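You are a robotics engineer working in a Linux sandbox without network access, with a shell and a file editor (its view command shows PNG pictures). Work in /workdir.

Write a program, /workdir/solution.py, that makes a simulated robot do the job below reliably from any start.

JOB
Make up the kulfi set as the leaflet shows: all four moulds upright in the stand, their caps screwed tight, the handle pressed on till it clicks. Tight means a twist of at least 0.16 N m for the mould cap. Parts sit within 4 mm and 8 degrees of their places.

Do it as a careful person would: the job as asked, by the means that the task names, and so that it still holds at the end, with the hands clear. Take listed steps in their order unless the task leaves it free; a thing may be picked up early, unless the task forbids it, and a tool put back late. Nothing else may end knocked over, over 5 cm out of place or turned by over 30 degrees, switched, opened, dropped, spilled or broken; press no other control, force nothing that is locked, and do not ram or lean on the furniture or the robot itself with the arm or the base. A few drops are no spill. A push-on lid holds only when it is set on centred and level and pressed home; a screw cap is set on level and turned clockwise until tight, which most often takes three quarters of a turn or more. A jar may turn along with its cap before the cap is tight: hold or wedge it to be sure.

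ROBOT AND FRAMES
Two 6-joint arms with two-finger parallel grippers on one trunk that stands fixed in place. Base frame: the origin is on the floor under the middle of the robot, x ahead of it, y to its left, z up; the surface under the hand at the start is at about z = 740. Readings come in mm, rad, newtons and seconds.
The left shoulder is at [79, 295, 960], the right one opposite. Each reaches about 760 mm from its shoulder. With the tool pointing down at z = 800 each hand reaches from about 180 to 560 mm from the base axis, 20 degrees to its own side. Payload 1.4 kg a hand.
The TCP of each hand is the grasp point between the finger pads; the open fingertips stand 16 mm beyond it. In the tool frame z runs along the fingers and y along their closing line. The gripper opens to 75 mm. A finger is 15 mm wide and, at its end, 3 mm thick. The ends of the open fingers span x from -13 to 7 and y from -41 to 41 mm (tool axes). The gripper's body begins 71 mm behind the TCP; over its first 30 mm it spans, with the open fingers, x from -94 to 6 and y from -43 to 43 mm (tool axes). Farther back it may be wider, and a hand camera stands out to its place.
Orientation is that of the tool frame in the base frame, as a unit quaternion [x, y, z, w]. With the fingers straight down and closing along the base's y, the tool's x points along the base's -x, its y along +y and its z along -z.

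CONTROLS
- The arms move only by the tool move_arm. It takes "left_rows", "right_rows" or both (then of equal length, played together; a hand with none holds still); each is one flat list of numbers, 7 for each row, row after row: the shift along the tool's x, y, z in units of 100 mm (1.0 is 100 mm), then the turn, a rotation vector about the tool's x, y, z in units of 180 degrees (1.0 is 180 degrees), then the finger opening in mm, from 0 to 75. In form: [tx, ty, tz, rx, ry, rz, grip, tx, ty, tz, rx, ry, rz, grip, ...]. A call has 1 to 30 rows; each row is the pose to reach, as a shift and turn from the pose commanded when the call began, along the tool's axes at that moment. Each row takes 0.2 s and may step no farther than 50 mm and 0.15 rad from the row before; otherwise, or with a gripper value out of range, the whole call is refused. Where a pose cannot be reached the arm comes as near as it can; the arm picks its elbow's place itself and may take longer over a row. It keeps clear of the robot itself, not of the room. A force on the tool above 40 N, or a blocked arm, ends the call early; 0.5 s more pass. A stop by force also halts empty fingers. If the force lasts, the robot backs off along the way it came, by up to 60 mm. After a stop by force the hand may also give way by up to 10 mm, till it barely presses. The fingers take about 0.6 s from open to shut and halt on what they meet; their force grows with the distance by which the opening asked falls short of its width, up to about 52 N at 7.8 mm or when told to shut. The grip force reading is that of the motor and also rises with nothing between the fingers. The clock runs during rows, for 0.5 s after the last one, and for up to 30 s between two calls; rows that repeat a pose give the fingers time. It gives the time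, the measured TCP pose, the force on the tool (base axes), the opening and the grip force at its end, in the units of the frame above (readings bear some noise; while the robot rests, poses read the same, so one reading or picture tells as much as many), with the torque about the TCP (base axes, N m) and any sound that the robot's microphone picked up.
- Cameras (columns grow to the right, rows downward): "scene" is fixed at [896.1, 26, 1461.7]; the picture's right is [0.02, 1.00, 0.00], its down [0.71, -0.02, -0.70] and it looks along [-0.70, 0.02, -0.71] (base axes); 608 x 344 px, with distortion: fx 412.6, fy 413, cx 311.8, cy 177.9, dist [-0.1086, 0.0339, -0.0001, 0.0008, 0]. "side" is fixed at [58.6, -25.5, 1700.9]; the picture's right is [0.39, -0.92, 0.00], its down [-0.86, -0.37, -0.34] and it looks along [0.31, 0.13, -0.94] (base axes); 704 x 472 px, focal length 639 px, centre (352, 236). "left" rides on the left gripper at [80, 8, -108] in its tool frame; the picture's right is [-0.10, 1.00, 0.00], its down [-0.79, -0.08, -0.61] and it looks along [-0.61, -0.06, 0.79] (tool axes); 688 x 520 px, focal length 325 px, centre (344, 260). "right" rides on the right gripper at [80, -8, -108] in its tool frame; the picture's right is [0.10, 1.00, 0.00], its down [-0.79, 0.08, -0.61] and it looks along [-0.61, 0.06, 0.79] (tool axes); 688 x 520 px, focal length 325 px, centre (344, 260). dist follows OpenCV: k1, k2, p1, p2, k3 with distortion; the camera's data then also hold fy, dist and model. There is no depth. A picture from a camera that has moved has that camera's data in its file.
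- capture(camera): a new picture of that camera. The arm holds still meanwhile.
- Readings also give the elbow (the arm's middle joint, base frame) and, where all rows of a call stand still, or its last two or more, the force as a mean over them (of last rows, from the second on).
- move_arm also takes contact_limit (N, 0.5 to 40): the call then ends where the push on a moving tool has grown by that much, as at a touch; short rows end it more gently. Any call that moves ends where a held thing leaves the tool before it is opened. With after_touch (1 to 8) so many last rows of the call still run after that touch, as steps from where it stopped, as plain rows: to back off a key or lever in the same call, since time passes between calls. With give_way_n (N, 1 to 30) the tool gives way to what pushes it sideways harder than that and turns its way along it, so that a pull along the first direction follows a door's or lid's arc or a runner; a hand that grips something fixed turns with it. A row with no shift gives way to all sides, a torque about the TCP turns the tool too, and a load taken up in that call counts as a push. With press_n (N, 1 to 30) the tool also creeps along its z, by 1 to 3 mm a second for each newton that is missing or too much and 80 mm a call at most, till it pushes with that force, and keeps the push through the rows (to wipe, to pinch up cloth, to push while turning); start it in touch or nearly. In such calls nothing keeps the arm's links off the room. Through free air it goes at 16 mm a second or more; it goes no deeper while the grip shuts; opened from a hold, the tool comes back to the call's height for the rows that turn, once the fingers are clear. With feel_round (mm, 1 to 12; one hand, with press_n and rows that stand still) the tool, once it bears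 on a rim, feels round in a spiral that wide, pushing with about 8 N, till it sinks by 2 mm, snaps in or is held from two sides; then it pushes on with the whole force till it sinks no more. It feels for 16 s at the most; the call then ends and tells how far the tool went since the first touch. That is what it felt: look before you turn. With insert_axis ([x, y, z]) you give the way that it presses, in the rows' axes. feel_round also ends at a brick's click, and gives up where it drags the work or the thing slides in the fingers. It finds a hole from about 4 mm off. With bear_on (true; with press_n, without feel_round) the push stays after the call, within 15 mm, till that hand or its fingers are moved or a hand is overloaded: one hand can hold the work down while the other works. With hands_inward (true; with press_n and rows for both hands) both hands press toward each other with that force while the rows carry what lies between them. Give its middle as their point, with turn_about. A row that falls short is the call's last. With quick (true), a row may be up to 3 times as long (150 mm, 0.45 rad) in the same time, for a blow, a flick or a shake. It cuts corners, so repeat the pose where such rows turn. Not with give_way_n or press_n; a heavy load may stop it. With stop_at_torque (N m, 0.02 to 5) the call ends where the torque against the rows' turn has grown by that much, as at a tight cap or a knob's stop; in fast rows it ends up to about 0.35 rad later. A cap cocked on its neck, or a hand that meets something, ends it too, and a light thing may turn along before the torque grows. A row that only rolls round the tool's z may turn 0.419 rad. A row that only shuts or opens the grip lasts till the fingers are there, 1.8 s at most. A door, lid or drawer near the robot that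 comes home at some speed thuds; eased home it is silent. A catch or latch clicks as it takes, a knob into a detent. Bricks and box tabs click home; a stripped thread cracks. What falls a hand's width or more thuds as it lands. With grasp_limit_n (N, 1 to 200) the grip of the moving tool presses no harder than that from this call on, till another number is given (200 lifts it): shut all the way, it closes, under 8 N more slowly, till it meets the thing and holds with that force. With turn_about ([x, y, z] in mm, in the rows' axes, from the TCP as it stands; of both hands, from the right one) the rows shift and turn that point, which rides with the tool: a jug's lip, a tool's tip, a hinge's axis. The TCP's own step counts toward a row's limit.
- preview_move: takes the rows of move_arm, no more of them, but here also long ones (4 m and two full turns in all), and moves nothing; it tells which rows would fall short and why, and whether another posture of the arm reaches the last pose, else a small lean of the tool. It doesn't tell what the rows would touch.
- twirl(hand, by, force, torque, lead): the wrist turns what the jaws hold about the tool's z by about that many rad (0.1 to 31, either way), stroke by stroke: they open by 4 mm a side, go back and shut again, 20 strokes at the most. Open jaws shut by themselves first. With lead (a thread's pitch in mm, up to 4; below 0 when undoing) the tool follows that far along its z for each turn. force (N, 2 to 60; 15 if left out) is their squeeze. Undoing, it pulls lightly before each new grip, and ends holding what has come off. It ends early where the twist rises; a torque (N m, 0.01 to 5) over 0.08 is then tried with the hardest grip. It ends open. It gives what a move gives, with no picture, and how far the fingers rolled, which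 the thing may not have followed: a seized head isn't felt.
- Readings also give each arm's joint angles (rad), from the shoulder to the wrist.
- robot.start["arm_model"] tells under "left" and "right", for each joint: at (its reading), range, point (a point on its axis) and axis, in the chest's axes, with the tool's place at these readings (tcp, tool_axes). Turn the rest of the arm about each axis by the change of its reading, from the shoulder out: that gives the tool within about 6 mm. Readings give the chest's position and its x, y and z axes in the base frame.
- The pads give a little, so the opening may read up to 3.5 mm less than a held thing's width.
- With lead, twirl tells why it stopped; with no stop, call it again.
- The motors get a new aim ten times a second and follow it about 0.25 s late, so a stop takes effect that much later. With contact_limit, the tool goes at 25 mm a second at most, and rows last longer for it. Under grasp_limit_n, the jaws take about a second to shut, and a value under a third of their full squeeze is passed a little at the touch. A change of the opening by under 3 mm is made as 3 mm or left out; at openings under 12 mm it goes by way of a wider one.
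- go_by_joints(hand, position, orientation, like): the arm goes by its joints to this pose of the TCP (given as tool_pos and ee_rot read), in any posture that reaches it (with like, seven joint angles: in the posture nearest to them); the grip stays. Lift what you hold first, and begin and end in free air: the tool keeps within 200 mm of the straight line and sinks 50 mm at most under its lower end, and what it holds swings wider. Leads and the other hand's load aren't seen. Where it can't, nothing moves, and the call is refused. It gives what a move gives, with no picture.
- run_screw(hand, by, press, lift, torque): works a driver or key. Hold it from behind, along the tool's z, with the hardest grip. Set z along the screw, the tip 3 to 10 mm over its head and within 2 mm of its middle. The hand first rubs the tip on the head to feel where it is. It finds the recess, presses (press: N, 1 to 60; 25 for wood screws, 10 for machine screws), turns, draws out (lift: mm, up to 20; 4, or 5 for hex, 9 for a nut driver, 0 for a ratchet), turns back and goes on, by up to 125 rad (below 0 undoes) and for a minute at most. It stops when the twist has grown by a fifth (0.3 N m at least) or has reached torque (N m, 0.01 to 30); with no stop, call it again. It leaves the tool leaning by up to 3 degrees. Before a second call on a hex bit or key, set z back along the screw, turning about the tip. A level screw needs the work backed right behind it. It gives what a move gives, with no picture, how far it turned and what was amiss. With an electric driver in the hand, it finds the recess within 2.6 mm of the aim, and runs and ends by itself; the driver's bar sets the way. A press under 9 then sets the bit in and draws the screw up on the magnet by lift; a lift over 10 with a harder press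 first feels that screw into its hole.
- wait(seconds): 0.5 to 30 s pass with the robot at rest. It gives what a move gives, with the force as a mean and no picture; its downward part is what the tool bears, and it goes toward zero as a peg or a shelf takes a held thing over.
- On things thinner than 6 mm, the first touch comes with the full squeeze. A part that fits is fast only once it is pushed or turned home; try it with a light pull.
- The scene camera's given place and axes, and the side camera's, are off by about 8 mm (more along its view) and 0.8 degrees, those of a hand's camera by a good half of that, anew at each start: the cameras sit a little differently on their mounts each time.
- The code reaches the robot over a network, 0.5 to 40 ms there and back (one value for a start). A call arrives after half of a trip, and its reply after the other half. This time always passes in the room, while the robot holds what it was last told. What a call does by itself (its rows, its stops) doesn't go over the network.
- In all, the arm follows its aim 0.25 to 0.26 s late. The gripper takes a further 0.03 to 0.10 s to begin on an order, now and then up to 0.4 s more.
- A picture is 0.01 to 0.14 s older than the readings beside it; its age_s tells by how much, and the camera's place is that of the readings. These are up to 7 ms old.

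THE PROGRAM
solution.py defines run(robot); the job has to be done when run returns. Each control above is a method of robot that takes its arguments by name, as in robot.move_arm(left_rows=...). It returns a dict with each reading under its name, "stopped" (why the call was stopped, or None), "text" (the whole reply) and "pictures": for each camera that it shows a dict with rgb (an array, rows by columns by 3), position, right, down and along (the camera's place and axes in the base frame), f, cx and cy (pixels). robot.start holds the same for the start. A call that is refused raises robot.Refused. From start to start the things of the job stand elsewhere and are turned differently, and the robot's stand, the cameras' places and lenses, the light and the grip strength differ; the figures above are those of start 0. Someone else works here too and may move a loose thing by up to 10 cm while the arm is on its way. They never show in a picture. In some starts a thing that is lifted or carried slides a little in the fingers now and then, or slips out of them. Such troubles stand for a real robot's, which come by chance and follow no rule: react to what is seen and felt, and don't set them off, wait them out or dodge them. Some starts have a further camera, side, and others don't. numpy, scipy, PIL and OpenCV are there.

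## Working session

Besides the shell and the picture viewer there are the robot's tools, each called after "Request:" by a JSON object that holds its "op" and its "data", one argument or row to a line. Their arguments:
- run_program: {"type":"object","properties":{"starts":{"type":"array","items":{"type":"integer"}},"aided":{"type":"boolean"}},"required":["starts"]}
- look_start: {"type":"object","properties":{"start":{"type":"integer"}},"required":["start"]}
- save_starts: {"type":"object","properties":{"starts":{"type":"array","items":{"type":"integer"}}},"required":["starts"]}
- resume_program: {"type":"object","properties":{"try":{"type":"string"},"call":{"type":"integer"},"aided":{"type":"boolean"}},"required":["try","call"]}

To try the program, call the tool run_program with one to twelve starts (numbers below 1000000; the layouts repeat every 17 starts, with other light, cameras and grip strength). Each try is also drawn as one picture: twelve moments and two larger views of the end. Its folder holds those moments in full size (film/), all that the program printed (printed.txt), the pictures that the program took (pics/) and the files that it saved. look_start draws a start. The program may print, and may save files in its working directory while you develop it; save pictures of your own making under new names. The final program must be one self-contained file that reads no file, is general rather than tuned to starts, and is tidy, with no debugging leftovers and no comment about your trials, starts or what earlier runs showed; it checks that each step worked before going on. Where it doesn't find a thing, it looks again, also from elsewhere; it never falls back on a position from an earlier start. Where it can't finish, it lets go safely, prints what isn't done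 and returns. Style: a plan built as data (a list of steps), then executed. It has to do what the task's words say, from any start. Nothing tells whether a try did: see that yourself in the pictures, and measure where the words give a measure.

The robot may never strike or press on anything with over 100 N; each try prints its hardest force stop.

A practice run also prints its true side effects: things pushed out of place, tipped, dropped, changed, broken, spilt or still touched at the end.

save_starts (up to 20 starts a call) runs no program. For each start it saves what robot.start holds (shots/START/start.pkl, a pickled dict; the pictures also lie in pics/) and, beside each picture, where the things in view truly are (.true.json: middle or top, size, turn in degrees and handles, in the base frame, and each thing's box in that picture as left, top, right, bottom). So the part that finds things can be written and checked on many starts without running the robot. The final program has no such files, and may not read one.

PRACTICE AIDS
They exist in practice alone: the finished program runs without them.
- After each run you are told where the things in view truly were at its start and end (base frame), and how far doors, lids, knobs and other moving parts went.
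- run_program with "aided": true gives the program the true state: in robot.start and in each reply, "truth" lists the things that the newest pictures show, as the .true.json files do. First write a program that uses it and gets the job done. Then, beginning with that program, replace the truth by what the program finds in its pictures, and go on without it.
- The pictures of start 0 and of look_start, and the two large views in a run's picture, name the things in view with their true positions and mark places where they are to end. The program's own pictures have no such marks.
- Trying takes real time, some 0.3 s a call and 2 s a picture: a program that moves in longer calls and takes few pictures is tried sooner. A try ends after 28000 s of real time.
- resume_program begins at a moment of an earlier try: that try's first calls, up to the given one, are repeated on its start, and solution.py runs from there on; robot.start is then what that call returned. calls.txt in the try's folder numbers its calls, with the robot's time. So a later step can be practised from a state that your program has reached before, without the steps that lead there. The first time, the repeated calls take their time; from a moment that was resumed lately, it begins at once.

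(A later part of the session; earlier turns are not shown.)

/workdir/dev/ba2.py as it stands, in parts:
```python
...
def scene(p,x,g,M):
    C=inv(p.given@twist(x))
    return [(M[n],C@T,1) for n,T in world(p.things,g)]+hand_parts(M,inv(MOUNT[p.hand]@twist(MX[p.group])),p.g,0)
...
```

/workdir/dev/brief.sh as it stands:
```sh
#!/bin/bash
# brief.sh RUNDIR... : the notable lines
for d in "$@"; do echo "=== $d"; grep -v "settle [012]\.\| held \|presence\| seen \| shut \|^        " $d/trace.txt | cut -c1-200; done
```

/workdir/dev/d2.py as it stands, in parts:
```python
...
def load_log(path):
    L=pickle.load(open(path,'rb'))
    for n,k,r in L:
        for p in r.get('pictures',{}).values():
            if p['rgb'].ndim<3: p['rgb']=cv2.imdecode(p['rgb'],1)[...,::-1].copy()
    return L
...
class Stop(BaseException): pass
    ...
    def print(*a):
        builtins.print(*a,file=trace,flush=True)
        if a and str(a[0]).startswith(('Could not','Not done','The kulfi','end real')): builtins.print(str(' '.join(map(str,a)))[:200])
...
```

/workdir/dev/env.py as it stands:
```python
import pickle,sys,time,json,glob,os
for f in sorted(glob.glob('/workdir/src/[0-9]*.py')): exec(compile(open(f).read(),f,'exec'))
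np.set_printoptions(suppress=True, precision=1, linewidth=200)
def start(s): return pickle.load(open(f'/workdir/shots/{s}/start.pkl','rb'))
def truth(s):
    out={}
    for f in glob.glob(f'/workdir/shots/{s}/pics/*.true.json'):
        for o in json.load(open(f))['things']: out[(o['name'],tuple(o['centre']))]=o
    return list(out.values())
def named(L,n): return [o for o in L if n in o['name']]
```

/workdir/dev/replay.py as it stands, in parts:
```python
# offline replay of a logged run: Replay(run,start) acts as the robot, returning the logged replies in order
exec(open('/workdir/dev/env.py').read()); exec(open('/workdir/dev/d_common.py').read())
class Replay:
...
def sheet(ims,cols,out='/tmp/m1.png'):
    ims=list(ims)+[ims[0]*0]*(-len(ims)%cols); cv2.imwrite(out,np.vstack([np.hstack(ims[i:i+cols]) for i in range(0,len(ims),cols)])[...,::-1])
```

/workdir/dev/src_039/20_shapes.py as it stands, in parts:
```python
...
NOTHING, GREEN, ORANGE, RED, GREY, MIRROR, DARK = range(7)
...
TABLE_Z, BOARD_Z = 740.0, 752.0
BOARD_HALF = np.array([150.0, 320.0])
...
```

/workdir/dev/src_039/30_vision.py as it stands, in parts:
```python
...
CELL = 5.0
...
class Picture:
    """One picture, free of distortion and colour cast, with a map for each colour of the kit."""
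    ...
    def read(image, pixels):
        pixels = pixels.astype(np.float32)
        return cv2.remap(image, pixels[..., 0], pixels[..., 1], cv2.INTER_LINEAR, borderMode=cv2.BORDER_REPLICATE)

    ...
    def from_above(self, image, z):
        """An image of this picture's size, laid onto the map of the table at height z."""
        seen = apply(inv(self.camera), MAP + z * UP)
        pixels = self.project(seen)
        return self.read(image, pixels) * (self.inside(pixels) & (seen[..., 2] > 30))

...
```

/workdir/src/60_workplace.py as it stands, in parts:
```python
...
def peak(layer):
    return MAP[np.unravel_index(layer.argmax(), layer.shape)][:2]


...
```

Request:
{"op": "run_program", "data": {
  "starts": [69,70,74,75,77,78,79,80,81,82,83,84],
  "aided": true
}}

```text
start 69: the program ran to its end; ended at 1428 s after 700 calls; force stops 0; side effects: none; picture: runs/040_start69/film.png
truly, at the start (base frame, mm): kulfi mould middle [398.0, 295.0, 768.0], turned -90.0 degrees; kulfi mould middle [398.0, 370.0, 768.0], turned -90.0 degrees; kulfi mould middle [533.0, 295.0, 768.0], turned -90.0 degrees; kulfi mould middle [533.0, 370.0, 768.0], turned -90.0 degrees; mould cap middle [519.0, -224.0, 757.0], turned -10.0 degrees; mould cap middle [525.0, -47.0, 760.0], turned 1.0 degrees; mould cap middle [433.0, -224.0, 757.0], turned 142.0 degrees; mould cap middle [389.0, -133.0, 760.0], turned -158.0 degrees; stand handle middle [362.0, 175.0, 763.0], turned 5.0 degrees; green kit board middle [465.0, 105.0, 750.0], turned -90.0 degrees; kulfi stand middle [515.0, 105.0, 779.0], turned -90.0 degrees
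truly, at the end (base frame, mm): kulfi mould middle [431.0, -29.0, 804.0], turned -154.0 degrees; kulfi mould middle [433.0, 48.0, 804.0], turned -109.0 degrees; kulfi mould middle [357.0, 49.0, 804.0], turned -177.0 degrees; kulfi mould middle [355.0, -28.0, 804.0], turned -128.0 degrees; mould cap middle [433.0, 48.0, 849.0], turned 138.0 degrees; mould cap middle [431.0, -29.0, 849.0], turned 63.0 degrees; mould cap middle [357.0, 49.0, 849.0], turned -15.0 degrees; mould cap middle [355.0, -28.0, 849.0], turned -48.0 degrees; stand handle middle [394.0, 10.0, 845.0], turned 145.0 degrees
The kulfi set is made up.
end real 2080 calls 700

start 70: the program ran to its end; ended at 1373 s after 681 calls; force stops 0; side effects: none; picture: runs/040_start70/film.png
truly, at the start (base frame, mm): kulfi mould middle [298.0, 245.0, 768.0], turned -90.0 degrees; kulfi mould middle [298.0, 320.0, 768.0], turned -90.0 degrees; kulfi mould middle [433.0, 245.0, 768.0], turned -90.0 degrees; kulfi mould middle [433.0, 320.0, 768.0], turned -90.0 degrees; mould cap middle [448.0, -177.0, 760.0], turned -131.0 degrees; mould cap middle [275.0, -216.0, 760.0], turned 147.0 degrees; mould cap middle [413.0, -88.0, 760.0], turned 152.0 degrees; mould cap middle [485.0, -277.0, 756.0], turned -31.0 degrees; stand handle middle [363.0, -272.0, 757.0], turned -83.0 degrees; green kit board middle [365.0, 55.0, 750.0], turned -90.0 degrees; kulfi stand middle [415.0, 55.0, 779.0], turned -90.0 degrees; kulfi set leaflet middle [649.0, -13.0, 873.0], turned -93.0 degrees
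truly, at the end (base frame, mm): kulfi mould middle [421.0, 47.0, 804.0], turned -125.0 degrees; kulfi mould middle [422.0, -29.0, 804.0], turned -125.0 degrees; kulfi mould middle [344.0, 45.0, 804.0], turned -160.0 degrees; kulfi mould middle [346.0, -31.0, 804.0], turned -151.0 degrees; mould cap middle [344.0, 45.0, 849.0], turned -167.0 degrees; mould cap middle [346.0, -31.0, 849.0], turned -25.0 degrees; mould cap middle [421.0, 47.0, 849.0], turned 132.0 degrees; mould cap middle [422.0, -29.0, 849.0], turned 19.0 degrees; stand handle middle [383.0, 8.0, 845.0], turned -126.0 degrees
The kulfi set is made up.
end real 1913 calls 681

start 74: the program ran to its end; ended at 1377 s after 686 calls; force stops 0; side effects: none; picture: runs/040_start74/film.png
truly, at the start (base frame, mm): kulfi mould middle [348.0, 245.0, 768.0], turned -90.0 degrees; kulfi mould middle [348.0, 320.0, 768.0], turned -90.0 degrees; kulfi mould middle [483.0, 245.0, 768.0], turned -90.0 degrees; kulfi mould middle [483.0, 320.0, 768.0], turned -90.0 degrees; mould cap middle [316.0, -50.0, 760.0], turned -131.0 degrees; mould cap middle [323.0, 82.0, 760.0], turned -172.0 degrees; mould cap middle [333.0, 162.0, 760.0], turned -131.0 degrees; mould cap middle [527.0, -136.0, 760.0], turned -48.0 degrees; stand handle middle [430.0, 163.0, 765.0], turned 89.0 degrees; green kit board middle [415.0, 55.0, 750.0], turned -90.0 degrees; kulfi stand middle [465.0, 55.0, 779.0], turned -90.0 degrees; kulfi set leaflet middle [698.0, 129.0, 873.0], turned -91.0 degrees
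truly, at the end (base frame, mm): kulfi mould middle [424.0, 41.0, 804.0], turned -97.0 degrees; kulfi mould middle [424.0, -35.0, 804.0], turned -153.0 degrees; kulfi mould middle [347.0, -35.0, 804.0], turned -153.0 degrees; kulfi mould middle [348.0, 41.0, 804.0], turned -160.0 degrees; mould cap middle [348.0, 41.0, 849.0], turned 161.0 degrees; mould cap middle [347.0, -35.0, 849.0], turned -99.0 degrees; mould cap middle [424.0, 41.0, 849.0], turned 157.0 degrees; mould cap middle [424.0, -35.0, 849.0], turned -13.0 degrees; stand handle middle [386.0, 3.0, 845.0], turned 168.0 degrees
The kulfi set is made up.
end real 1950 calls 686

start 75: the program ran to its end; ended at 1582 s after 773 calls; force stops 0; side effects: none; picture: runs/040_start75/film.png
truly, at the start (base frame, mm): kulfi mould middle [348.0, 195.0, 768.0], turned -90.0 degrees; kulfi mould middle [348.0, 270.0, 768.0], turned -90.0 degrees; kulfi mould middle [483.0, 195.0, 768.0], turned -90.0 degrees; kulfi mould middle [483.0, 270.0, 768.0], turned -90.0 degrees; mould cap middle [404.0, -281.0, 760.0], turned -155.0 degrees; mould cap middle [321.0, -294.0, 760.0], turned 134.0 degrees; mould cap middle [423.0, -169.0, 760.0], turned 65.0 degrees; mould cap middle [575.0, -265.0, 757.0], turned 47.0 degrees; stand handle middle [317.0, 14.0, 763.0], turned -99.0 degrees; green kit board middle [415.0, 5.0, 750.0], turned -90.0 degrees; kulfi stand middle [465.0, 5.0, 779.0], turned -90.0 degrees; kulfi set leaflet middle [715.0, 20.0, 873.0], turned -79.0 degrees
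truly, at the end (base frame, mm): kulfi mould middle [427.0, 42.0, 804.0], turned -108.0 degrees; kulfi mould middle [425.0, -34.0, 804.0], turned -154.0 degrees; kulfi mould middle [348.0, -32.0, 804.0], turned -154.0 degrees; kulfi mould middle [350.0, 44.0, 804.0], turned -169.0 degrees; mould cap middle [348.0, -32.0, 849.0], turned 12.0 degrees; mould cap middle [427.0, 42.0, 849.0], turned 108.0 degrees; mould cap middle [350.0, 44.0, 849.0], turned -172.0 degrees; mould cap middle [425.0, -34.0, 849.0], turned 141.0 degrees; stand handle middle [388.0, 5.0, 845.0], turned -126.0 degrees
Could not stand mould 4 upright: the left arm stopped: stopped in row 8 (left hand): the held thing left the tool; the commanded pose is now the measured one.
The kulfi set is made up.
end real 2207 calls 773

start 77: the program ran to its end; ended at 1423 s after 717 calls; force stops 0; side effects: none; picture: runs/040_start77/film.png
truly, at the start (base frame, mm): kulfi mould middle [348.0, 295.0, 768.0], turned -90.0 degrees; kulfi mould middle [348.0, 370.0, 768.0], turned -90.0 degrees; kulfi mould middle [483.0, 295.0, 768.0], turned -90.0 degrees; kulfi mould middle [483.0, 370.0, 768.0], turned -90.0 degrees; mould cap middle [502.0, -45.0, 760.0], turned -50.0 degrees; mould cap middle [397.0, -27.0, 760.0], turned -112.0 degrees; mould cap middle [496.0, -223.0, 758.0], turned 63.0 degrees; mould cap middle [330.0, -155.0, 760.0], turned -174.0 degrees; stand handle middle [543.0, -124.0, 759.0], turned -78.0 degrees; green kit board middle [415.0, 105.0, 750.0], turned -90.0 degrees; kulfi stand middle [465.0, 105.0, 779.0], turned -90.0 degrees; kulfi set leaflet middle [685.0, 175.0, 873.0], turned -92.0 degrees
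truly, at the end (base frame, mm): kulfi mould middle [422.0, 47.0, 804.0], turned -104.0 degrees; kulfi mould middle [424.0, -28.0, 804.0], turned -99.0 degrees; kulfi mould middle [349.0, -32.0, 804.0], turned -150.0 degrees; kulfi mould middle [346.0, 44.0, 804.0], turned -158.0 degrees; mould cap middle [424.0, -28.0, 849.0], turned -13.0 degrees; mould cap middle [422.0, 47.0, 849.0], turned -177.0 degrees; mould cap middle [346.0, 44.0, 849.0], turned 133.0 degrees; mould cap middle [349.0, -32.0, 849.0], turned -53.0 degrees; stand handle middle [385.0, 7.0, 845.0], turned -136.0 degrees
Could not stand mould 1 upright: the left arm stopped: stopped in row 4 (left hand): the held thing left the tool; the commanded pose is now the measured one.
The kulfi set is made up.
end real 2032 calls 717

start 78: the program ran to its end; ended at 739 s after 304 calls; force stops 0; side effects: none; picture: runs/040_start78/film.png
truly, at the start (base frame, mm): kulfi mould middle [248.0, 245.0, 768.0], turned -90.0 degrees; kulfi mould middle [248.0, 320.0, 768.0], turned -90.0 degrees; kulfi mould middle [383.0, 245.0, 768.0], turned -90.0 degrees; kulfi mould middle [383.0, 320.0, 768.0], turned -90.0 degrees; mould cap middle [339.0, -154.0, 760.0], turned 120.0 degrees; mould cap middle [223.0, 73.0, 760.0], turned 141.0 degrees; mould cap middle [225.0, -203.0, 760.0], turned 156.0 degrees; mould cap middle [340.0, -69.0, 760.0], turned -167.0 degrees; stand handle middle [210.0, -12.0, 763.0], turned -60.0 degrees; kulfi stand middle [365.0, 55.0, 779.0], turned -90.0 degrees; green kit board middle [315.0, 55.0, 750.0], turned -90.0 degrees; kulfi set leaflet middle [609.0, 139.0, 873.0], turned -94.0 degrees
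truly, at the end (base frame, mm): kulfi mould middle [422.0, 35.0, 804.0], turned -121.0 degrees; kulfi mould middle [421.0, -42.0, 804.0], turned -120.0 degrees; kulfi mould middle [383.0, 245.0, 769.0], turned -90.0 degrees; kulfi mould middle [369.0, 202.0, 769.0], turned -101.0 degrees; mould cap middle [339.0, -154.0, 760.0], turned 120.0 degrees; mould cap middle [223.0, 73.0, 760.0], turned 140.0 degrees; mould cap middle [225.0, -203.0, 760.0], turned 156.0 degrees; mould cap middle [275.0, -66.0, 760.0], turned -167.0 degrees; stand handle middle [211.0, -11.0, 764.0], turned 8.0 degrees; blue t-shirt middle [565.0, 649.0, 768.0], its own corners (two of the hem, then the upper outer ends) [[502.0, 667.0, 742.0], [531.0, 580.0, 742.0], [561.0, 553.0, 741.0], [521.0, 731.0, 741.0]], the middle of its top edge [665.0, 628.0, 742.0], 20% lying open
Could not bring the stand within reach: the cap is not where it was.
Could not stand mould 3 upright: the left arm stopped: stopped in row 7 (left hand): the held thing left the tool; the commanded pose is now the measured one.
Could not stand mould 3 upright: no mould lies so that it can be taken.
Could not stand mould 3 upright: no mould lies so that it can be taken.
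Could not stand mould 3 upright: no mould lies so that it can be taken.
Could not stand mould 3 upright: no mould lies so that it can be taken.
Could not stand mould 3 upright: no mould lies so that it can be taken.
Could not stand mould 3 upright: no mould lies so that it can be taken.
Could not stand mould 3 upright: no mould lies so that it can be taken.
Could not stand mould 3 upright: no mould lies so that it can be taken.
Could not stand mould 3 upright: no mould lies so that it can be taken.
Not done: stand mould 3 upright; stand mould 4 upright; set cap 1 on; set cap 2 on; set cap 3 on; set cap 4 on; screw cap 1 tight; screw cap 2 tight; screw cap 3 tight; screw cap 4 tight; set the hand
end real 908 calls 304

start 79: the program ran to its end; ended at 1372 s after 683 calls; force stops 0; side effects: none; picture: runs/040_start79/film.png
truly, at the start (base frame, mm): kulfi mould middle [348.0, 145.0, 768.0], turned -90.0 degrees; kulfi mould middle [348.0, 220.0, 768.0], turned -90.0 degrees; kulfi mould middle [483.0, 145.0, 768.0], turned -90.0 degrees; kulfi mould middle [483.0, 220.0, 768.0], turned -90.0 degrees; mould cap middle [382.0, -184.0, 760.0], turned -2.0 degrees; mould cap middle [494.0, -291.0, 760.0], turned -65.0 degrees; mould cap middle [317.0, -82.0, 760.0], turned -28.0 degrees; mould cap middle [340.0, -329.0, 760.0], turned -96.0 degrees; stand handle middle [421.0, -373.0, 757.0], turned 135.0 degrees; green kit board middle [415.0, -45.0, 750.0], turned -90.0 degrees; kulfi stand middle [465.0, -45.0, 779.0], turned -90.0 degrees; kulfi set leaflet middle [706.0, -82.0, 873.0], turned -90.0 degrees
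truly, at the end (base frame, mm): kulfi mould middle [422.0, 40.0, 804.0], turned -130.0 degrees; kulfi mould middle [426.0, -37.0, 804.0], turned -152.0 degrees; kulfi mould middle [350.0, -40.0, 804.0], turned -151.0 degrees; kulfi mould middle [347.0, 36.0, 804.0], turned -157.0 degrees; mould cap middle [426.0, -37.0, 849.0], turned 89.0 degrees; mould cap middle [347.0, 36.0, 849.0], turned 64.0 degrees; mould cap middle [422.0, 40.0, 849.0], turned -36.0 degrees; mould cap middle [350.0, -40.0, 849.0], turned 55.0 degrees; stand handle middle [386.0, 0.0, 845.0], turned -8.0 degrees
The kulfi set is made up.
end real 2013 calls 683

start 80: the program ran to its end; ended at 1513 s after 743 calls; force stops 0; side effects: none; picture: runs/040_start80/film.png
truly, at the start (base frame, mm): kulfi mould middle [398.0, 195.0, 768.0], turned -90.0 degrees; kulfi mould middle [398.0, 270.0, 768.0], turned -90.0 degrees; kulfi mould middle [533.0, 195.0, 768.0], turned -90.0 degrees; kulfi mould middle [533.0, 270.0, 768.0], turned -90.0 degrees; mould cap middle [384.0, -128.0, 760.0], turned -42.0 degrees; mould cap middle [369.0, -305.0, 760.0], turned 53.0 degrees; mould cap middle [368.0, -43.0, 760.0], turned 28.0 degrees; mould cap middle [529.0, -231.0, 760.0], turned -69.0 degrees; stand handle middle [428.0, -233.0, 763.0], turned -80.0 degrees; green kit board middle [465.0, 5.0, 750.0], turned -90.0 degrees; kulfi stand middle [515.0, 5.0, 779.0], turned -90.0 degrees
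truly, at the end (base frame, mm): kulfi mould middle [422.0, 48.0, 804.0], turned -153.0 degrees; kulfi mould middle [420.0, -28.0, 804.0], turned -110.0 degrees; kulfi mould middle [346.0, 50.0, 804.0], turned -175.0 degrees; kulfi mould middle [344.0, -26.0, 804.0], turned -179.0 degrees; mould cap middle [344.0, -26.0, 849.0], turned 112.0 degrees; mould cap middle [422.0, 48.0, 849.0], turned 114.0 degrees; mould cap middle [346.0, 50.0, 849.0], turned 109.0 degrees; mould cap middle [420.0, -28.0, 849.0], turned -35.0 degrees; stand handle middle [383.0, 11.0, 845.0], turned -110.0 degrees
Could not set the handle on: the right arm stopped: stopped in row 4 (right hand): the held thing left the tool; the commanded pose is now the measured one.
The kulfi set is made up.
end real 2150 calls 743

start 81: the program ran to its end; ended at 33 s after 12 calls; force stops 0; side effects: none; picture: runs/040_start81/film.png
truly, at the start (base frame, mm): kulfi mould middle [298.0, 195.0, 768.0], turned -90.0 degrees; kulfi mould middle [298.0, 270.0, 768.0], turned -90.0 degrees; kulfi mould middle [433.0, 195.0, 768.0], turned -90.0 degrees; kulfi mould middle [433.0, 270.0, 768.0], turned -90.0 degrees; mould cap middle [345.0, -321.0, 759.0], turned 83.0 degrees; mould cap middle [271.0, -46.0, 760.0], turned -27.0 degrees; mould cap middle [378.0, -134.0, 760.0], turned -124.0 degrees; mould cap middle [418.0, -248.0, 760.0], turned 5.0 degrees; stand handle middle [263.0, -215.0, 763.0], turned -143.0 degrees; green kit board middle [365.0, 5.0, 750.0], turned -90.0 degrees; kulfi stand middle [415.0, 5.0, 779.0], turned -90.0 degrees; kulfi set leaflet middle [643.0, 67.0, 873.0], turned -85.0 degrees
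truly, at the end (base frame, mm): kulfi mould middle [298.0, 195.0, 768.0], turned -90.0 degrees; kulfi mould middle [298.0, 270.0, 768.0], turned -90.0 degrees; kulfi mould middle [433.0, 195.0, 768.0], turned -90.0 degrees; kulfi mould middle [433.0, 270.0, 768.0], turned -90.0 degrees; mould cap middle [345.0, -321.0, 759.0], turned 83.0 degrees; mould cap middle [271.0, -46.0, 760.0], turned -27.0 degrees; mould cap middle [378.0, -134.0, 760.0], turned -124.0 degrees; mould cap middle [418.0, -248.0, 760.0], turned 5.0 degrees; stand handle middle [263.0, -215.0, 763.0], turned -143.0 degrees
Could not calibrate the arms: the kit board and the stand do not show in the scene camera.
Could not calibrate the arms: the kit board and the stand do not show in the scene camera.
Could not calibrate the arms: the kit board and the stand do not show in the scene camera.
Could not calibrate the arms: the kit board and the stand do not show in the scene camera.
Could not calibrate the arms: the kit board and the stand do not show in the scene camera.
Could not calibrate the arms: the kit board and the stand do not show in the scene camera.
Could not calibrate the arms: the kit board and the stand do not show in the scene camera.
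Could not calibrate the arms: the kit board and the stand do not show in the scene camera.
Could not calibrate the arms: the kit board and the stand do not show in the scene camera.
Could not calibrate the arms: the kit board and the stand do not show in the scene camera.
Not done: calibrate the arms; find the parts; bring the stand within reach; stand mould 1 upright; stand mould 2 upright; stand mould 3 upright; stand mould 4 upright; set cap 1 on; set cap 2 on; set 
end real 105 calls 12

start 82: the program ran to its end; ended at 1592 s after 765 calls; force stops 0; side effects: none; picture: runs/040_start82/film.png
truly, at the start (base frame, mm): kulfi mould middle [398.0, 195.0, 768.0], turned -90.0 degrees; kulfi mould middle [398.0, 270.0, 768.0], turned -90.0 degrees; kulfi mould middle [533.0, 195.0, 768.0], turned -90.0 degrees; kulfi mould middle [533.0, 270.0, 768.0], turned -90.0 degrees; mould cap middle [465.0, -277.0, 760.0], turned 66.0 degrees; mould cap middle [381.0, -70.0, 760.0], turned 39.0 degrees; mould cap middle [574.0, -140.0, 760.0], turned 143.0 degrees; mould cap middle [540.0, -287.0, 760.0], turned -90.0 degrees; stand handle middle [615.0, -293.0, 758.0], turned 1.0 degrees; green kit board middle [465.0, 5.0, 750.0], turned -90.0 degrees; kulfi stand middle [515.0, 5.0, 779.0], turned -90.0 degrees
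truly, at the end (base frame, mm): kulfi mould middle [427.0, 48.0, 804.0], turned -176.0 degrees; kulfi mould middle [425.0, -28.0, 804.0], turned -120.0 degrees; kulfi mould middle [352.0, 51.0, 804.0], turned -174.0 degrees; kulfi mould middle [349.0, -25.0, 804.0], turned -175.0 degrees; mould cap middle [349.0, -25.0, 849.0], turned -128.0 degrees; mould cap middle [352.0, 51.0, 849.0], turned 121.0 degrees; mould cap middle [425.0, -28.0, 849.0], turned 120.0 degrees; mould cap middle [427.0, 48.0, 849.0], turned 10.0 degrees; stand handle middle [388.0, 12.0, 845.0], turned -163.0 degrees
Could not set the handle on: the fingers came down on something.
The kulfi set is made up.
end real 2139 calls 765

start 83: the program ran to its end; ended at 1399 s after 700 calls; force stops 0; side effects: none; picture: runs/040_start83/film.png
truly, at the start (base frame, mm): kulfi mould middle [348.0, 245.0, 768.0], turned -90.0 degrees; kulfi mould middle [348.0, 320.0, 768.0], turned -90.0 degrees; kulfi mould middle [483.0, 245.0, 768.0], turned -90.0 degrees; kulfi mould middle [483.0, 320.0, 768.0], turned -90.0 degrees; mould cap middle [359.0, -100.0, 760.0], turned 70.0 degrees; mould cap middle [465.0, -133.0, 760.0], turned 164.0 degrees; mould cap middle [344.0, -241.0, 760.0], turned -127.0 degrees; mould cap middle [461.0, -274.0, 757.0], turned 18.0 degrees; stand handle middle [323.0, -17.0, 763.0], turned 98.0 degrees; green kit board middle [415.0, 55.0, 750.0], turned -90.0 degrees; kulfi stand middle [465.0, 55.0, 779.0], turned -90.0 degrees; kulfi set leaflet middle [707.0, 13.0, 873.0], turned -96.0 degrees
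truly, at the end (base frame, mm): kulfi mould middle [435.0, 45.0, 804.0], turned -132.0 degrees; kulfi mould middle [434.0, -31.0, 804.0], turned -154.0 degrees; kulfi mould middle [358.0, -31.0, 804.0], turned -153.0 degrees; kulfi mould middle [359.0, 46.0, 804.0], turned -179.0 degrees; mould cap middle [435.0, 45.0, 849.0], turned -97.0 degrees; mould cap middle [359.0, 46.0, 849.0], turned -100.0 degrees; mould cap middle [434.0, -31.0, 849.0], turned -14.0 degrees; mould cap middle [358.0, -31.0, 849.0], turned -85.0 degrees; stand handle middle [396.0, 7.0, 845.0], turned 148.0 degrees
The kulfi set is made up.
end real 1944 calls 700

start 84: the program ran to its end; ended at 1886 s after 890 calls; force stops 0; side effects: none; picture: runs/040_start84/film.png
truly, at the start (base frame, mm): kulfi mould middle [248.0, 145.0, 768.0], turned -90.0 degrees; kulfi mould middle [248.0, 220.0, 768.0], turned -90.0 degrees; kulfi mould middle [383.0, 145.0, 768.0], turned -90.0 degrees; kulfi mould middle [383.0, 220.0, 768.0], turned -90.0 degrees; mould cap middle [262.0, -322.0, 760.0], turned -94.0 degrees; mould cap middle [482.0, -354.0, 755.0], turned -81.0 degrees; mould cap middle [220.0, -176.0, 760.0], turned -82.0 degrees; mould cap middle [356.0, -355.0, 760.0], turned -134.0 degrees; stand handle middle [432.0, -209.0, 763.0], turned 6.0 degrees; kulfi stand middle [365.0, -45.0, 779.0], turned -90.0 degrees; green kit board middle [315.0, -45.0, 750.0], turned -90.0 degrees; kulfi set leaflet middle [614.0, -25.0, 873.0], turned -96.0 degrees
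truly, at the end (base frame, mm): kulfi mould middle [406.0, 17.0, 804.0], turned -124.0 degrees; kulfi mould middle [409.0, -59.0, 804.0], turned -143.0 degrees; kulfi mould middle [333.0, -63.0, 804.0], turned -108.0 degrees; kulfi mould middle [330.0, 14.0, 804.0], turned -157.0 degrees; mould cap middle [330.0, 14.0, 849.0], turned -75.0 degrees; mould cap middle [333.0, -63.0, 849.0], turned 88.0 degrees; mould cap middle [409.0, -59.0, 849.0], turned 78.0 degrees; mould cap middle [406.0, 17.0, 849.0], turned -113.0 degrees; stand handle middle [370.0, -23.0, 845.0], turned -107.0 degrees; blue t-shirt middle [565.0, 549.0, 768.0], its own corners (two of the hem, then the upper outer ends) [[502.0, 567.0, 742.0], [531.0, 480.0, 742.0], [561.0, 453.0, 741.0], [521.0, 631.0, 741.0]], the middle of its top edge [665.0, 528.0, 742.0], 20% lying open
Could not set cap 3 on: the cap does not go over the neck.
Could not stand mould 4 upright: no mould lies so that it can be taken.
Could not stand mould 4 upright: no mould lies so that it can be taken.
Could not stand mould 4 upright: the stand is not where it was.
The kulfi set is made up.
end real 2560 calls 890
```

```bash
cd /workdir; cat > /tmp/t1.py <<'EOF'
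exec(open('/workdir/dev/off.py').read())
L=load_log('/workdir/runs/040_start81/log.pkl'); r=[x[2] for x in L if x[0]=='capture'][0]
p=Picture(r['pictures']['scene'],False)
m=np.dstack([p.colours[ORANGE],p.colours[GREEN],p.colours[RED]])
felt = cv2.blur(p.from_above(p.colours[GREEN], BOARD_Z), (2 * BOARD_HALF[::-1] / CELL).astype(int),borderType=cv2.BORDER_CONSTANT); print(felt.max(),peak(felt))
sheet([cv2.resize(i,None,fx=1.4,fy=1.4) for i in (p.rgb,(m*255).astype(np.uint8))],1)
EOF
python3 /tmp/t1.py; dev/brief.sh runs/040_start84 | sed -n '18,75p'
```

```text
0.47053152 [355.   5.]
     #217 sunk 8.1 5 F [-1.   1.3  4.7] tilt 0.5
#221 == set cap 2 on  (real 681, busy 494, t None)
     #236 hooked right [ 7.7 -6.4 -0. ] skew -0.6 raw sunk 7.0
     #237 sunk 6.9 5 F [0.1 1.  6.2] tilt 1.3
#241 == set cap 3 on  (real 734, busy 545, t None)
     #273 hooked right [-6.9  7.3  0. ] skew -1.1 raw sunk -1.0
     #274 sunk -0.8 5 F [ 2.  -1.5  7. ] tilt 2.8
     #279 settle 3.6 [345.7 -41.1 874. ] trim [-0.1  7.2  7.   9.6 -3.3  3.7]
     #282 hooked right [ 6.9 -7.3 -0. ] skew -1.1 raw sunk -4.4
     #283 sunk -4.2 5 F [-1.5 -0.5 10.5] tilt 1.8
     #291 hooked right [-6.9  7.3  0. ] skew -1.3 raw sunk -3.8
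     #292 sunk -3.5 5 F [ 0.3 -1.2  8.9] tilt 0.6
#293 FAILED at ['set_cap']
Could not set cap 3 on: the cap does not go over the neck.
#302 == find the parts  (real 983, busy 740, t None)
     #316 fitted [('cap', 1), ('cap', 0), ('mould', 3), ('mould', 1), ('mould', 0)]
#316 == stand mould 4 upright  (real 1029, busy 760, t None)
#331 FAILED at ['seat_mould', 'bring', 'fetch']
Could not stand mould 4 upright: no mould lies so that it can be taken.
#334 == find the parts  (real 1091, busy 807, t 794.7)
     #348 fitted [('cap', 1), ('cap', 0), ('mould', 3), ('mould', 1), ('mould', 0)]
#348 == stand mould 4 upright  (real 1126, busy 826, t None)
#348 FAILED at ['seat_mould', 'bring', 'fetch']
Could not stand mould 4 upright: no mould lies so that it can be taken.
#348 == find the parts  (real 1127, busy 826, t None)
     #362 fitted [('cap', 1), ('cap', 0), ('mould', 3), ('mould', 1), ('mould', 0)]
#362 == stand mould 4 upright  (real 1175, busy 853, t None)
#373 FAILED at ['seat_mould', 'f', 'relocate']
Could not stand mould 4 upright: the stand is not where it was.
#384 == find the parts  (real 1253, busy 926, t None)
     #398 fitted [('cap', 1), ('cap', 0), ('mould', 3), ('mould', 1), ('mould', 0)]
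#398 == stand mould 4 upright  (real 1285, busy 944, t None)
     #415 sunk 40.6 2 F [0.1 0.  3.2] tilt 0.6
#419 == set cap 3 on  (real 1344, busy 1000, t None)
     #434 hooked right [ 6.6 -7.6 -0. ] skew 6.2 raw sunk 7.2
     #435 sunk 7.0 5 F [-0.5  0.6  3. ] tilt 0.8
#439 == set cap 4 on  (real 1394, busy 1047, t None)
     #468 hooked right [-5.8  8.2  0. ] skew 3.8 raw sunk 6.6
     #469 sunk 6.9 5 F [2.8 0.2 6.7] tilt 0.3
#473 == screw cap 1 tight  (real 1515, busy 1133, t None)
     #473 stance ('left', 1.73, 8, 60, 42) skew 3.8
     #553 tight right 56 twists 11 0 8 8 6 7 6 10 10 5 10 8 12 8 12 -0 8 6 12 6 6 9 10 10 6 10 10 7 -4 6 6 8 0 8 8 12 14 24 35 0.38 -0.32
#559 == screw cap 2 tight  (real 1740, busy 1355, t None)
     #559 stance ('left', 1.99, 7, 66, 33) skew 2.9
     #640 tight right 48 twists 7 10 2 6 5 10 5 6 11 6 4 6 6 6 8 3 4 9 8 9 10 6 10 6 6 6 8 8 6 6 8 5 18 29 51 0.53 -0.49
#646 == screw cap 3 tight  (real 1969, busy 1580, t None)
     #646 stance ('right', 1.18, 7, 66, 33) skew 2.8
     #728 tight left 48 twists 7 9 10 9 8 12 8 8 7 4 11 6 9 6 10 9 7 8 5 8 7 9 12 8 8 6 10 8 4 12 6 8 16 30 35 0.43 -0.27
#734 == screw cap 4 tight  (real 2169, busy 1772, t None)
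     #734 stance ('right', 2.35, 8, 60, 42) skew 2.7
     #815 tight left 56 twists 10 5 8 0 10 8 7 8 12 12 6 6 11 8 8 7 10 8 7 5 9 10 7 6 10 10 6 8 9 8 8 6 9 9 11 8 14 31 30 32 0.35 -0.3
#821 == set the handle on  (real 2368, busy 1967, t None)
     #864 sunk 6.9 2 F [-1.1  0.8  0.2] tilt 0.8
     #868 sunk 7.9 0 F [-0.5  1.4 -0.6] tilt 2.2
#873 == press the handle till it clicks  (real 2523, busy 2105, t None)
    >> 883 heard: snap
#884 == check the set  (real 2548, busy 2128, t 1869.2)
The kulfi set is made up.
```

View /tmp/m1.png

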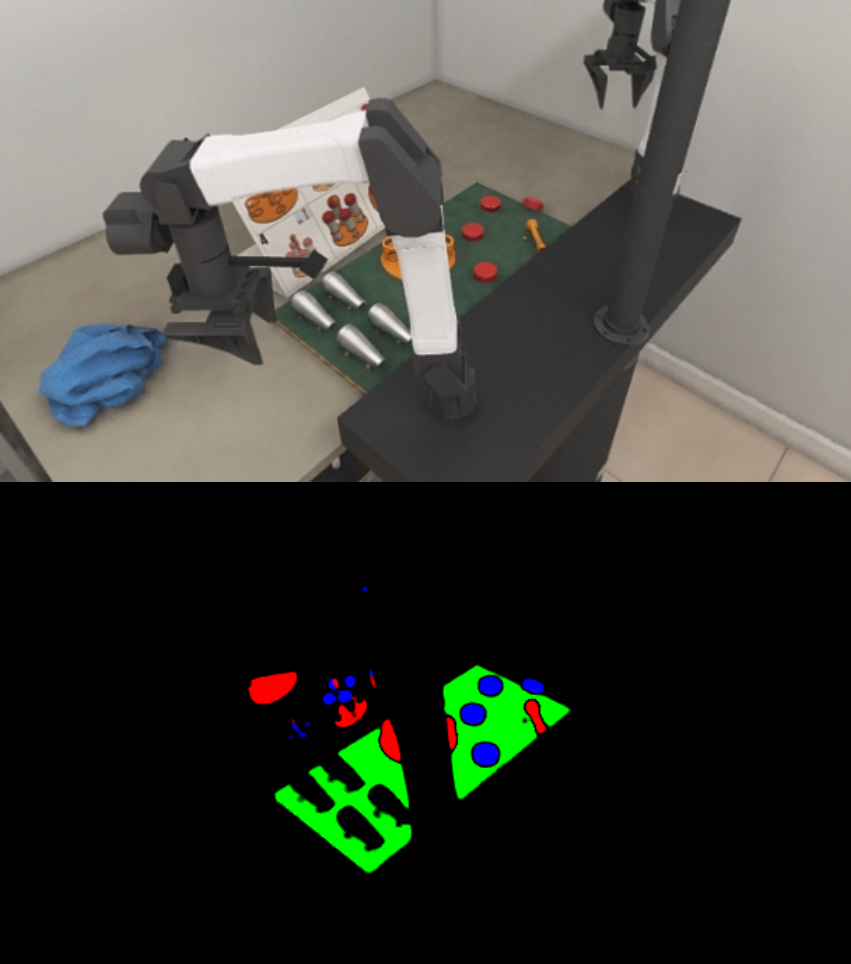

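Request:
{"op": "save_starts", "data": {
  "starts": [1000,1001,1002,1003,1004,1005,1006,1007,1008,1009,1010,1011,1012,1013,1014,1015,1016,1017,1018,1019]
}}

```text
shots/1000: start.pkl, pics/000_scene.true.json, pics/000_right.true.json, pics/000_left.true.json, pics/000_side.true.json
shots/1001: start.pkl, pics/000_scene.true.json, pics/000_right.true.json, pics/000_left.true.json, pics/000_side.true.json
shots/1002: start.pkl, pics/000_scene.true.json, pics/000_right.true.json, pics/000_left.true.json, pics/000_side.true.json
shots/1003: start.pkl, pics/000_scene.true.json, pics/000_right.true.json, pics/000_left.true.json, pics/000_side.true.json
shots/1004: start.pkl, pics/000_scene.true.json, pics/000_right.true.json, pics/000_left.true.json, pics/000_side.true.json
shots/1005: start.pkl, pics/000_scene.true.json, pics/000_right.true.json, pics/000_left.true.json, pics/000_side.true.json
shots/1006: start.pkl, pics/000_scene.true.json, pics/000_right.true.json, pics/000_left.true.json, pics/000_side.true.json
shots/1007: start.pkl, pics/000_scene.true.json, pics/000_right.true.json, pics/000_left.true.json, pics/000_side.true.json
shots/1008: start.pkl, pics/000_scene.true.json, pics/000_right.true.json, pics/000_left.true.json, pics/000_side.true.json
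shots/1009: start.pkl, pics/000_scene.true.json, pics/000_right.true.json, pics/000_left.true.json, pics/000_side.true.json
shots/1010: start.pkl, pics/000_scene.true.json, pics/000_right.true.json, pics/000_left.true.json, pics/000_side.true.json
shots/1011: start.pkl, pics/000_scene.true.json, pics/000_right.true.json, pics/000_left.true.json, pics/000_side.true.json
shots/1012: start.pkl, pics/000_scene.true.json, pics/000_right.true.json, pics/000_left.true.json, pics/000_side.true.json
shots/1013: start.pkl, pics/000_scene.true.json, pics/000_right.true.json, pics/000_left.true.json, pics/000_side.true.json
shots/1014: start.pkl, pics/000_scene.true.json, pics/000_right.true.json, pics/000_left.true.json, pics/000_side.true.json
shots/1015: start.pkl, pics/000_scene.true.json, pics/000_right.true.json, pics/000_left.true.json, pics/000_side.true.json
shots/1016: start.pkl, pics/000_scene.true.json, pics/000_right.true.json, pics/000_left.true.json, pics/000_side.true.json
shots/1017: start.pkl, pics/000_scene.true.json, pics/000_right.true.json, pics/000_left.true.json, pics/000_side.true.json
shots/1018: start.pkl, pics/000_scene.true.json, pics/000_right.true.json, pics/000_left.true.json, pics/000_side.true.json
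shots/1019: start.pkl, pics/000_scene.true.json, pics/000_right.true.json, pics/000_left.true.json, pics/000_side.true.json
```

Request:
{"op": "save_starts", "data": {
  "starts": [1020,1021,1022,1023,1024,1025,1026,1027,1028,1029,1030,1031,1032,1033,1034,1035,1036,1037,1038,1039]
}}

```text
shots/1020: start.pkl, pics/000_scene.true.json, pics/000_right.true.json, pics/000_left.true.json, pics/000_side.true.json
shots/1021: start.pkl, pics/000_scene.true.json, pics/000_right.true.json, pics/000_left.true.json, pics/000_side.true.json
shots/1022: start.pkl, pics/000_scene.true.json, pics/000_right.true.json, pics/000_left.true.json, pics/000_side.true.json
shots/1023: start.pkl, pics/000_scene.true.json, pics/000_right.true.json, pics/000_left.true.json, pics/000_side.true.json
shots/1024: start.pkl, pics/000_scene.true.json, pics/000_right.true.json, pics/000_left.true.json, pics/000_side.true.json
shots/1025: start.pkl, pics/000_scene.true.json, pics/000_right.true.json, pics/000_left.true.json, pics/000_side.true.json
shots/1026: start.pkl, pics/000_scene.true.json, pics/000_right.true.json, pics/000_left.true.json, pics/000_side.true.json
shots/1027: start.pkl, pics/000_scene.true.json, pics/000_right.true.json, pics/000_left.true.json, pics/000_side.true.json
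shots/1028: start.pkl, pics/000_scene.true.json, pics/000_right.true.json, pics/000_left.true.json, pics/000_side.true.json
shots/1029: start.pkl, pics/000_scene.true.json, pics/000_right.true.json, pics/000_left.true.json, pics/000_side.true.json
shots/1030: start.pkl, pics/000_scene.true.json, pics/000_right.true.json, pics/000_left.true.json, pics/000_side.true.json
shots/1031: start.pkl, pics/000_scene.true.json, pics/000_right.true.json, pics/000_left.true.json, pics/000_side.true.json
shots/1032: start.pkl, pics/000_scene.true.json, pics/000_right.true.json, pics/000_left.true.json, pics/000_side.true.json
shots/1033: start.pkl, pics/000_scene.true.json, pics/000_right.true.json, pics/000_left.true.json, pics/000_side.true.json
shots/1034: start.pkl, pics/000_scene.true.json, pics/000_right.true.json, pics/000_left.true.json, pics/000_side.true.json
shots/1035: start.pkl, pics/000_scene.true.json, pics/000_right.true.json, pics/000_left.true.json, pics/000_side.true.json
shots/1036: start.pkl, pics/000_scene.true.json, pics/000_right.true.json, pics/000_left.true.json, pics/000_side.true.json
shots/1037: start.pkl, pics/000_scene.true.json, pics/000_right.true.json, pics/000_left.true.json, pics/000_side.true.json
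shots/1038: start.pkl, pics/000_scene.true.json, pics/000_right.true.json, pics/000_left.true.json, pics/000_side.true.json
shots/1039: start.pkl, pics/000_scene.true.json, pics/000_right.true.json, pics/000_left.true.json, pics/000_side.true.json
```

```bash
cd /workdir && cat > /tmp/t1.py <<'EOF'
exec(open('/workdir/dev/env.py').read())
P={}
for f in glob.glob('/workdir/shots/*/start.pkl'):
    s=int(f.split('/')[-2]); P[s]=np.array(start(s)['pictures']['scene']['position'])
for f in glob.glob('/workdir/runs/0[34]*/pics/*scene.json'):
    s=int(f.split('/')[-3].split('start')[1].split('_')[0]); j=json.load(open(f)); P.setdefault(s,np.array(j.get('position',[0,0,0])))
for k in range(17): print(k,' '.join('%d:%s'%(s,str((P[s]/10).round().astype(int).tolist()).replace(' ','')) for s in sorted(P) if s%17==k))
EOF
python3 /tmp/t1.py
```

```text
0 0:[90,3,146] 51:[65,49,150] 1003:[79,-41,137] 1020:[63,-56,134] 1037:[91,-33,183]
1 1:[99,-21,145] 18:[76,-38,153] 35:[56,70,155] 52:[90,40,154] 69:[85,-46,140] 1004:[94,18,161] 1021:[29,64,161] 1038:[97,-23,159]
2 2:[65,-56,147] 36:[89,-39,142] 53:[58,70,136] 70:[90,-3,155] 1005:[92,40,139] 1022:[76,-26,161] 1039:[84,-8,160]
3 3:[79,-41,148] 37:[85,-1,164] 54:[69,37,163] 1006:[79,-16,162] 1023:[77,58,146]
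4 4:[2,64,189] 38:[65,77,151] 55:[86,-48,158] 1007:[85,-28,162] 1024:[91,-44,143]
5 5:[81,41,158] 39:[102,16,160] 56:[23,-55,165] 1008:[-10,80,226] 1025:[77,-55,154]
6 6:[82,27,157] 23:[80,31,158] 57:[84,50,143] 74:[85,-41,134] 1009:[79,-22,154] 1026:[87,5,156]
7 7:[77,-42,155] 41:[75,41,155] 75:[72,55,138] 1010:[87,36,149] 1027:[63,53,151]
8 8:[83,15,156] 42:[75,53,145] 59:[80,-37,156] 1011:[67,-23,160] 1028:[69,-30,155]
9 9:[56,58,157] 43:[89,43,148] 77:[95,-35,151] 1012:[87,48,146] 1029:[93,-27,158]
10 10:[73,-46,138] 61:[8,71,143] 78:[-14,-28,160] 1013:[81,-3,155] 1030:[16,73,142]
11 11:[94,32,133] 45:[13,47,167] 62:[58,66,151] 79:[56,92,150] 1014:[-17,52,180] 1031:[66,68,145]
12 12:[100,52,137] 46:[101,50,138] 80:[84,46,157] 1015:[4,45,164] 1032:[100,-2,163]
13 13:[75,44,143] 47:[86,31,143] 81:[-31,73,158] 1016:[89,23,144] 1033:[91,17,145]
14 14:[82,55,134] 31:[84,-51,151] 82:[98,-44,144] 1000:[30,-47,168] 1017:[70,-55,156] 1034:[16,-55,161]
15 15:[79,-38,151] 49:[84,-35,149] 83:[87,51,136] 1001:[90,16,163] 1018:[89,36,147] 1035:[79,42,151]
16 16:[82,-25,158] 50:[83,10,157] 84:[-5,132,172] 1002:[83,-7,159] 1019:[79,-58,139] 1036:[84,-40,149]
```

```bash
cd /workdir && cat > /tmp/t1.py <<'EOF'
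exec(open('/workdir/dev/off.py').read())
ims=[cv2.resize(start(s)['pictures']['scene']['rgb'],(480,290)) for s in (4,1008,1021,1030,1014,1015,1000,1034)]
for run in ('038_start61','040_start78','040_start84','038_start56'):
    L=pickle.load(open(f'/workdir/runs/{run}/log.pkl','rb')); r=[x[2] for x in L if x[0]=='capture'][0]; ims.append(cv2.resize(cv2.imdecode(r['pictures']['scene']['rgb'],1)[...,::-1],(480,290)))
sheet(ims,3)
print([s for s in range(1000,1040) if 'side' not in start(s)['pictures']],[s for s in range(17) if 'side' not in start(s)['pictures']])
print(np.array([start(s)['pictures']['side']['position'] for s in range(1000,1012)]).round())
EOF
python3 /tmp/t1.py
```

```text
[] []
[[ 162.  257. 1803.]
 [   8.  124. 1745.]
 [-306. 1215. 1752.]
 [-131.  905. 1565.]
 [-235. 1725. 1970.]
 [ 182.  740. 1364.]
 [  91.  705. 1475.]
 [ 217. -438. 1621.]
 [ 408. -154. 1824.]
 [ -89.  -98. 2013.]
 [ 232. -253. 1727.]
 [ 144.  858. 1111.]]
```

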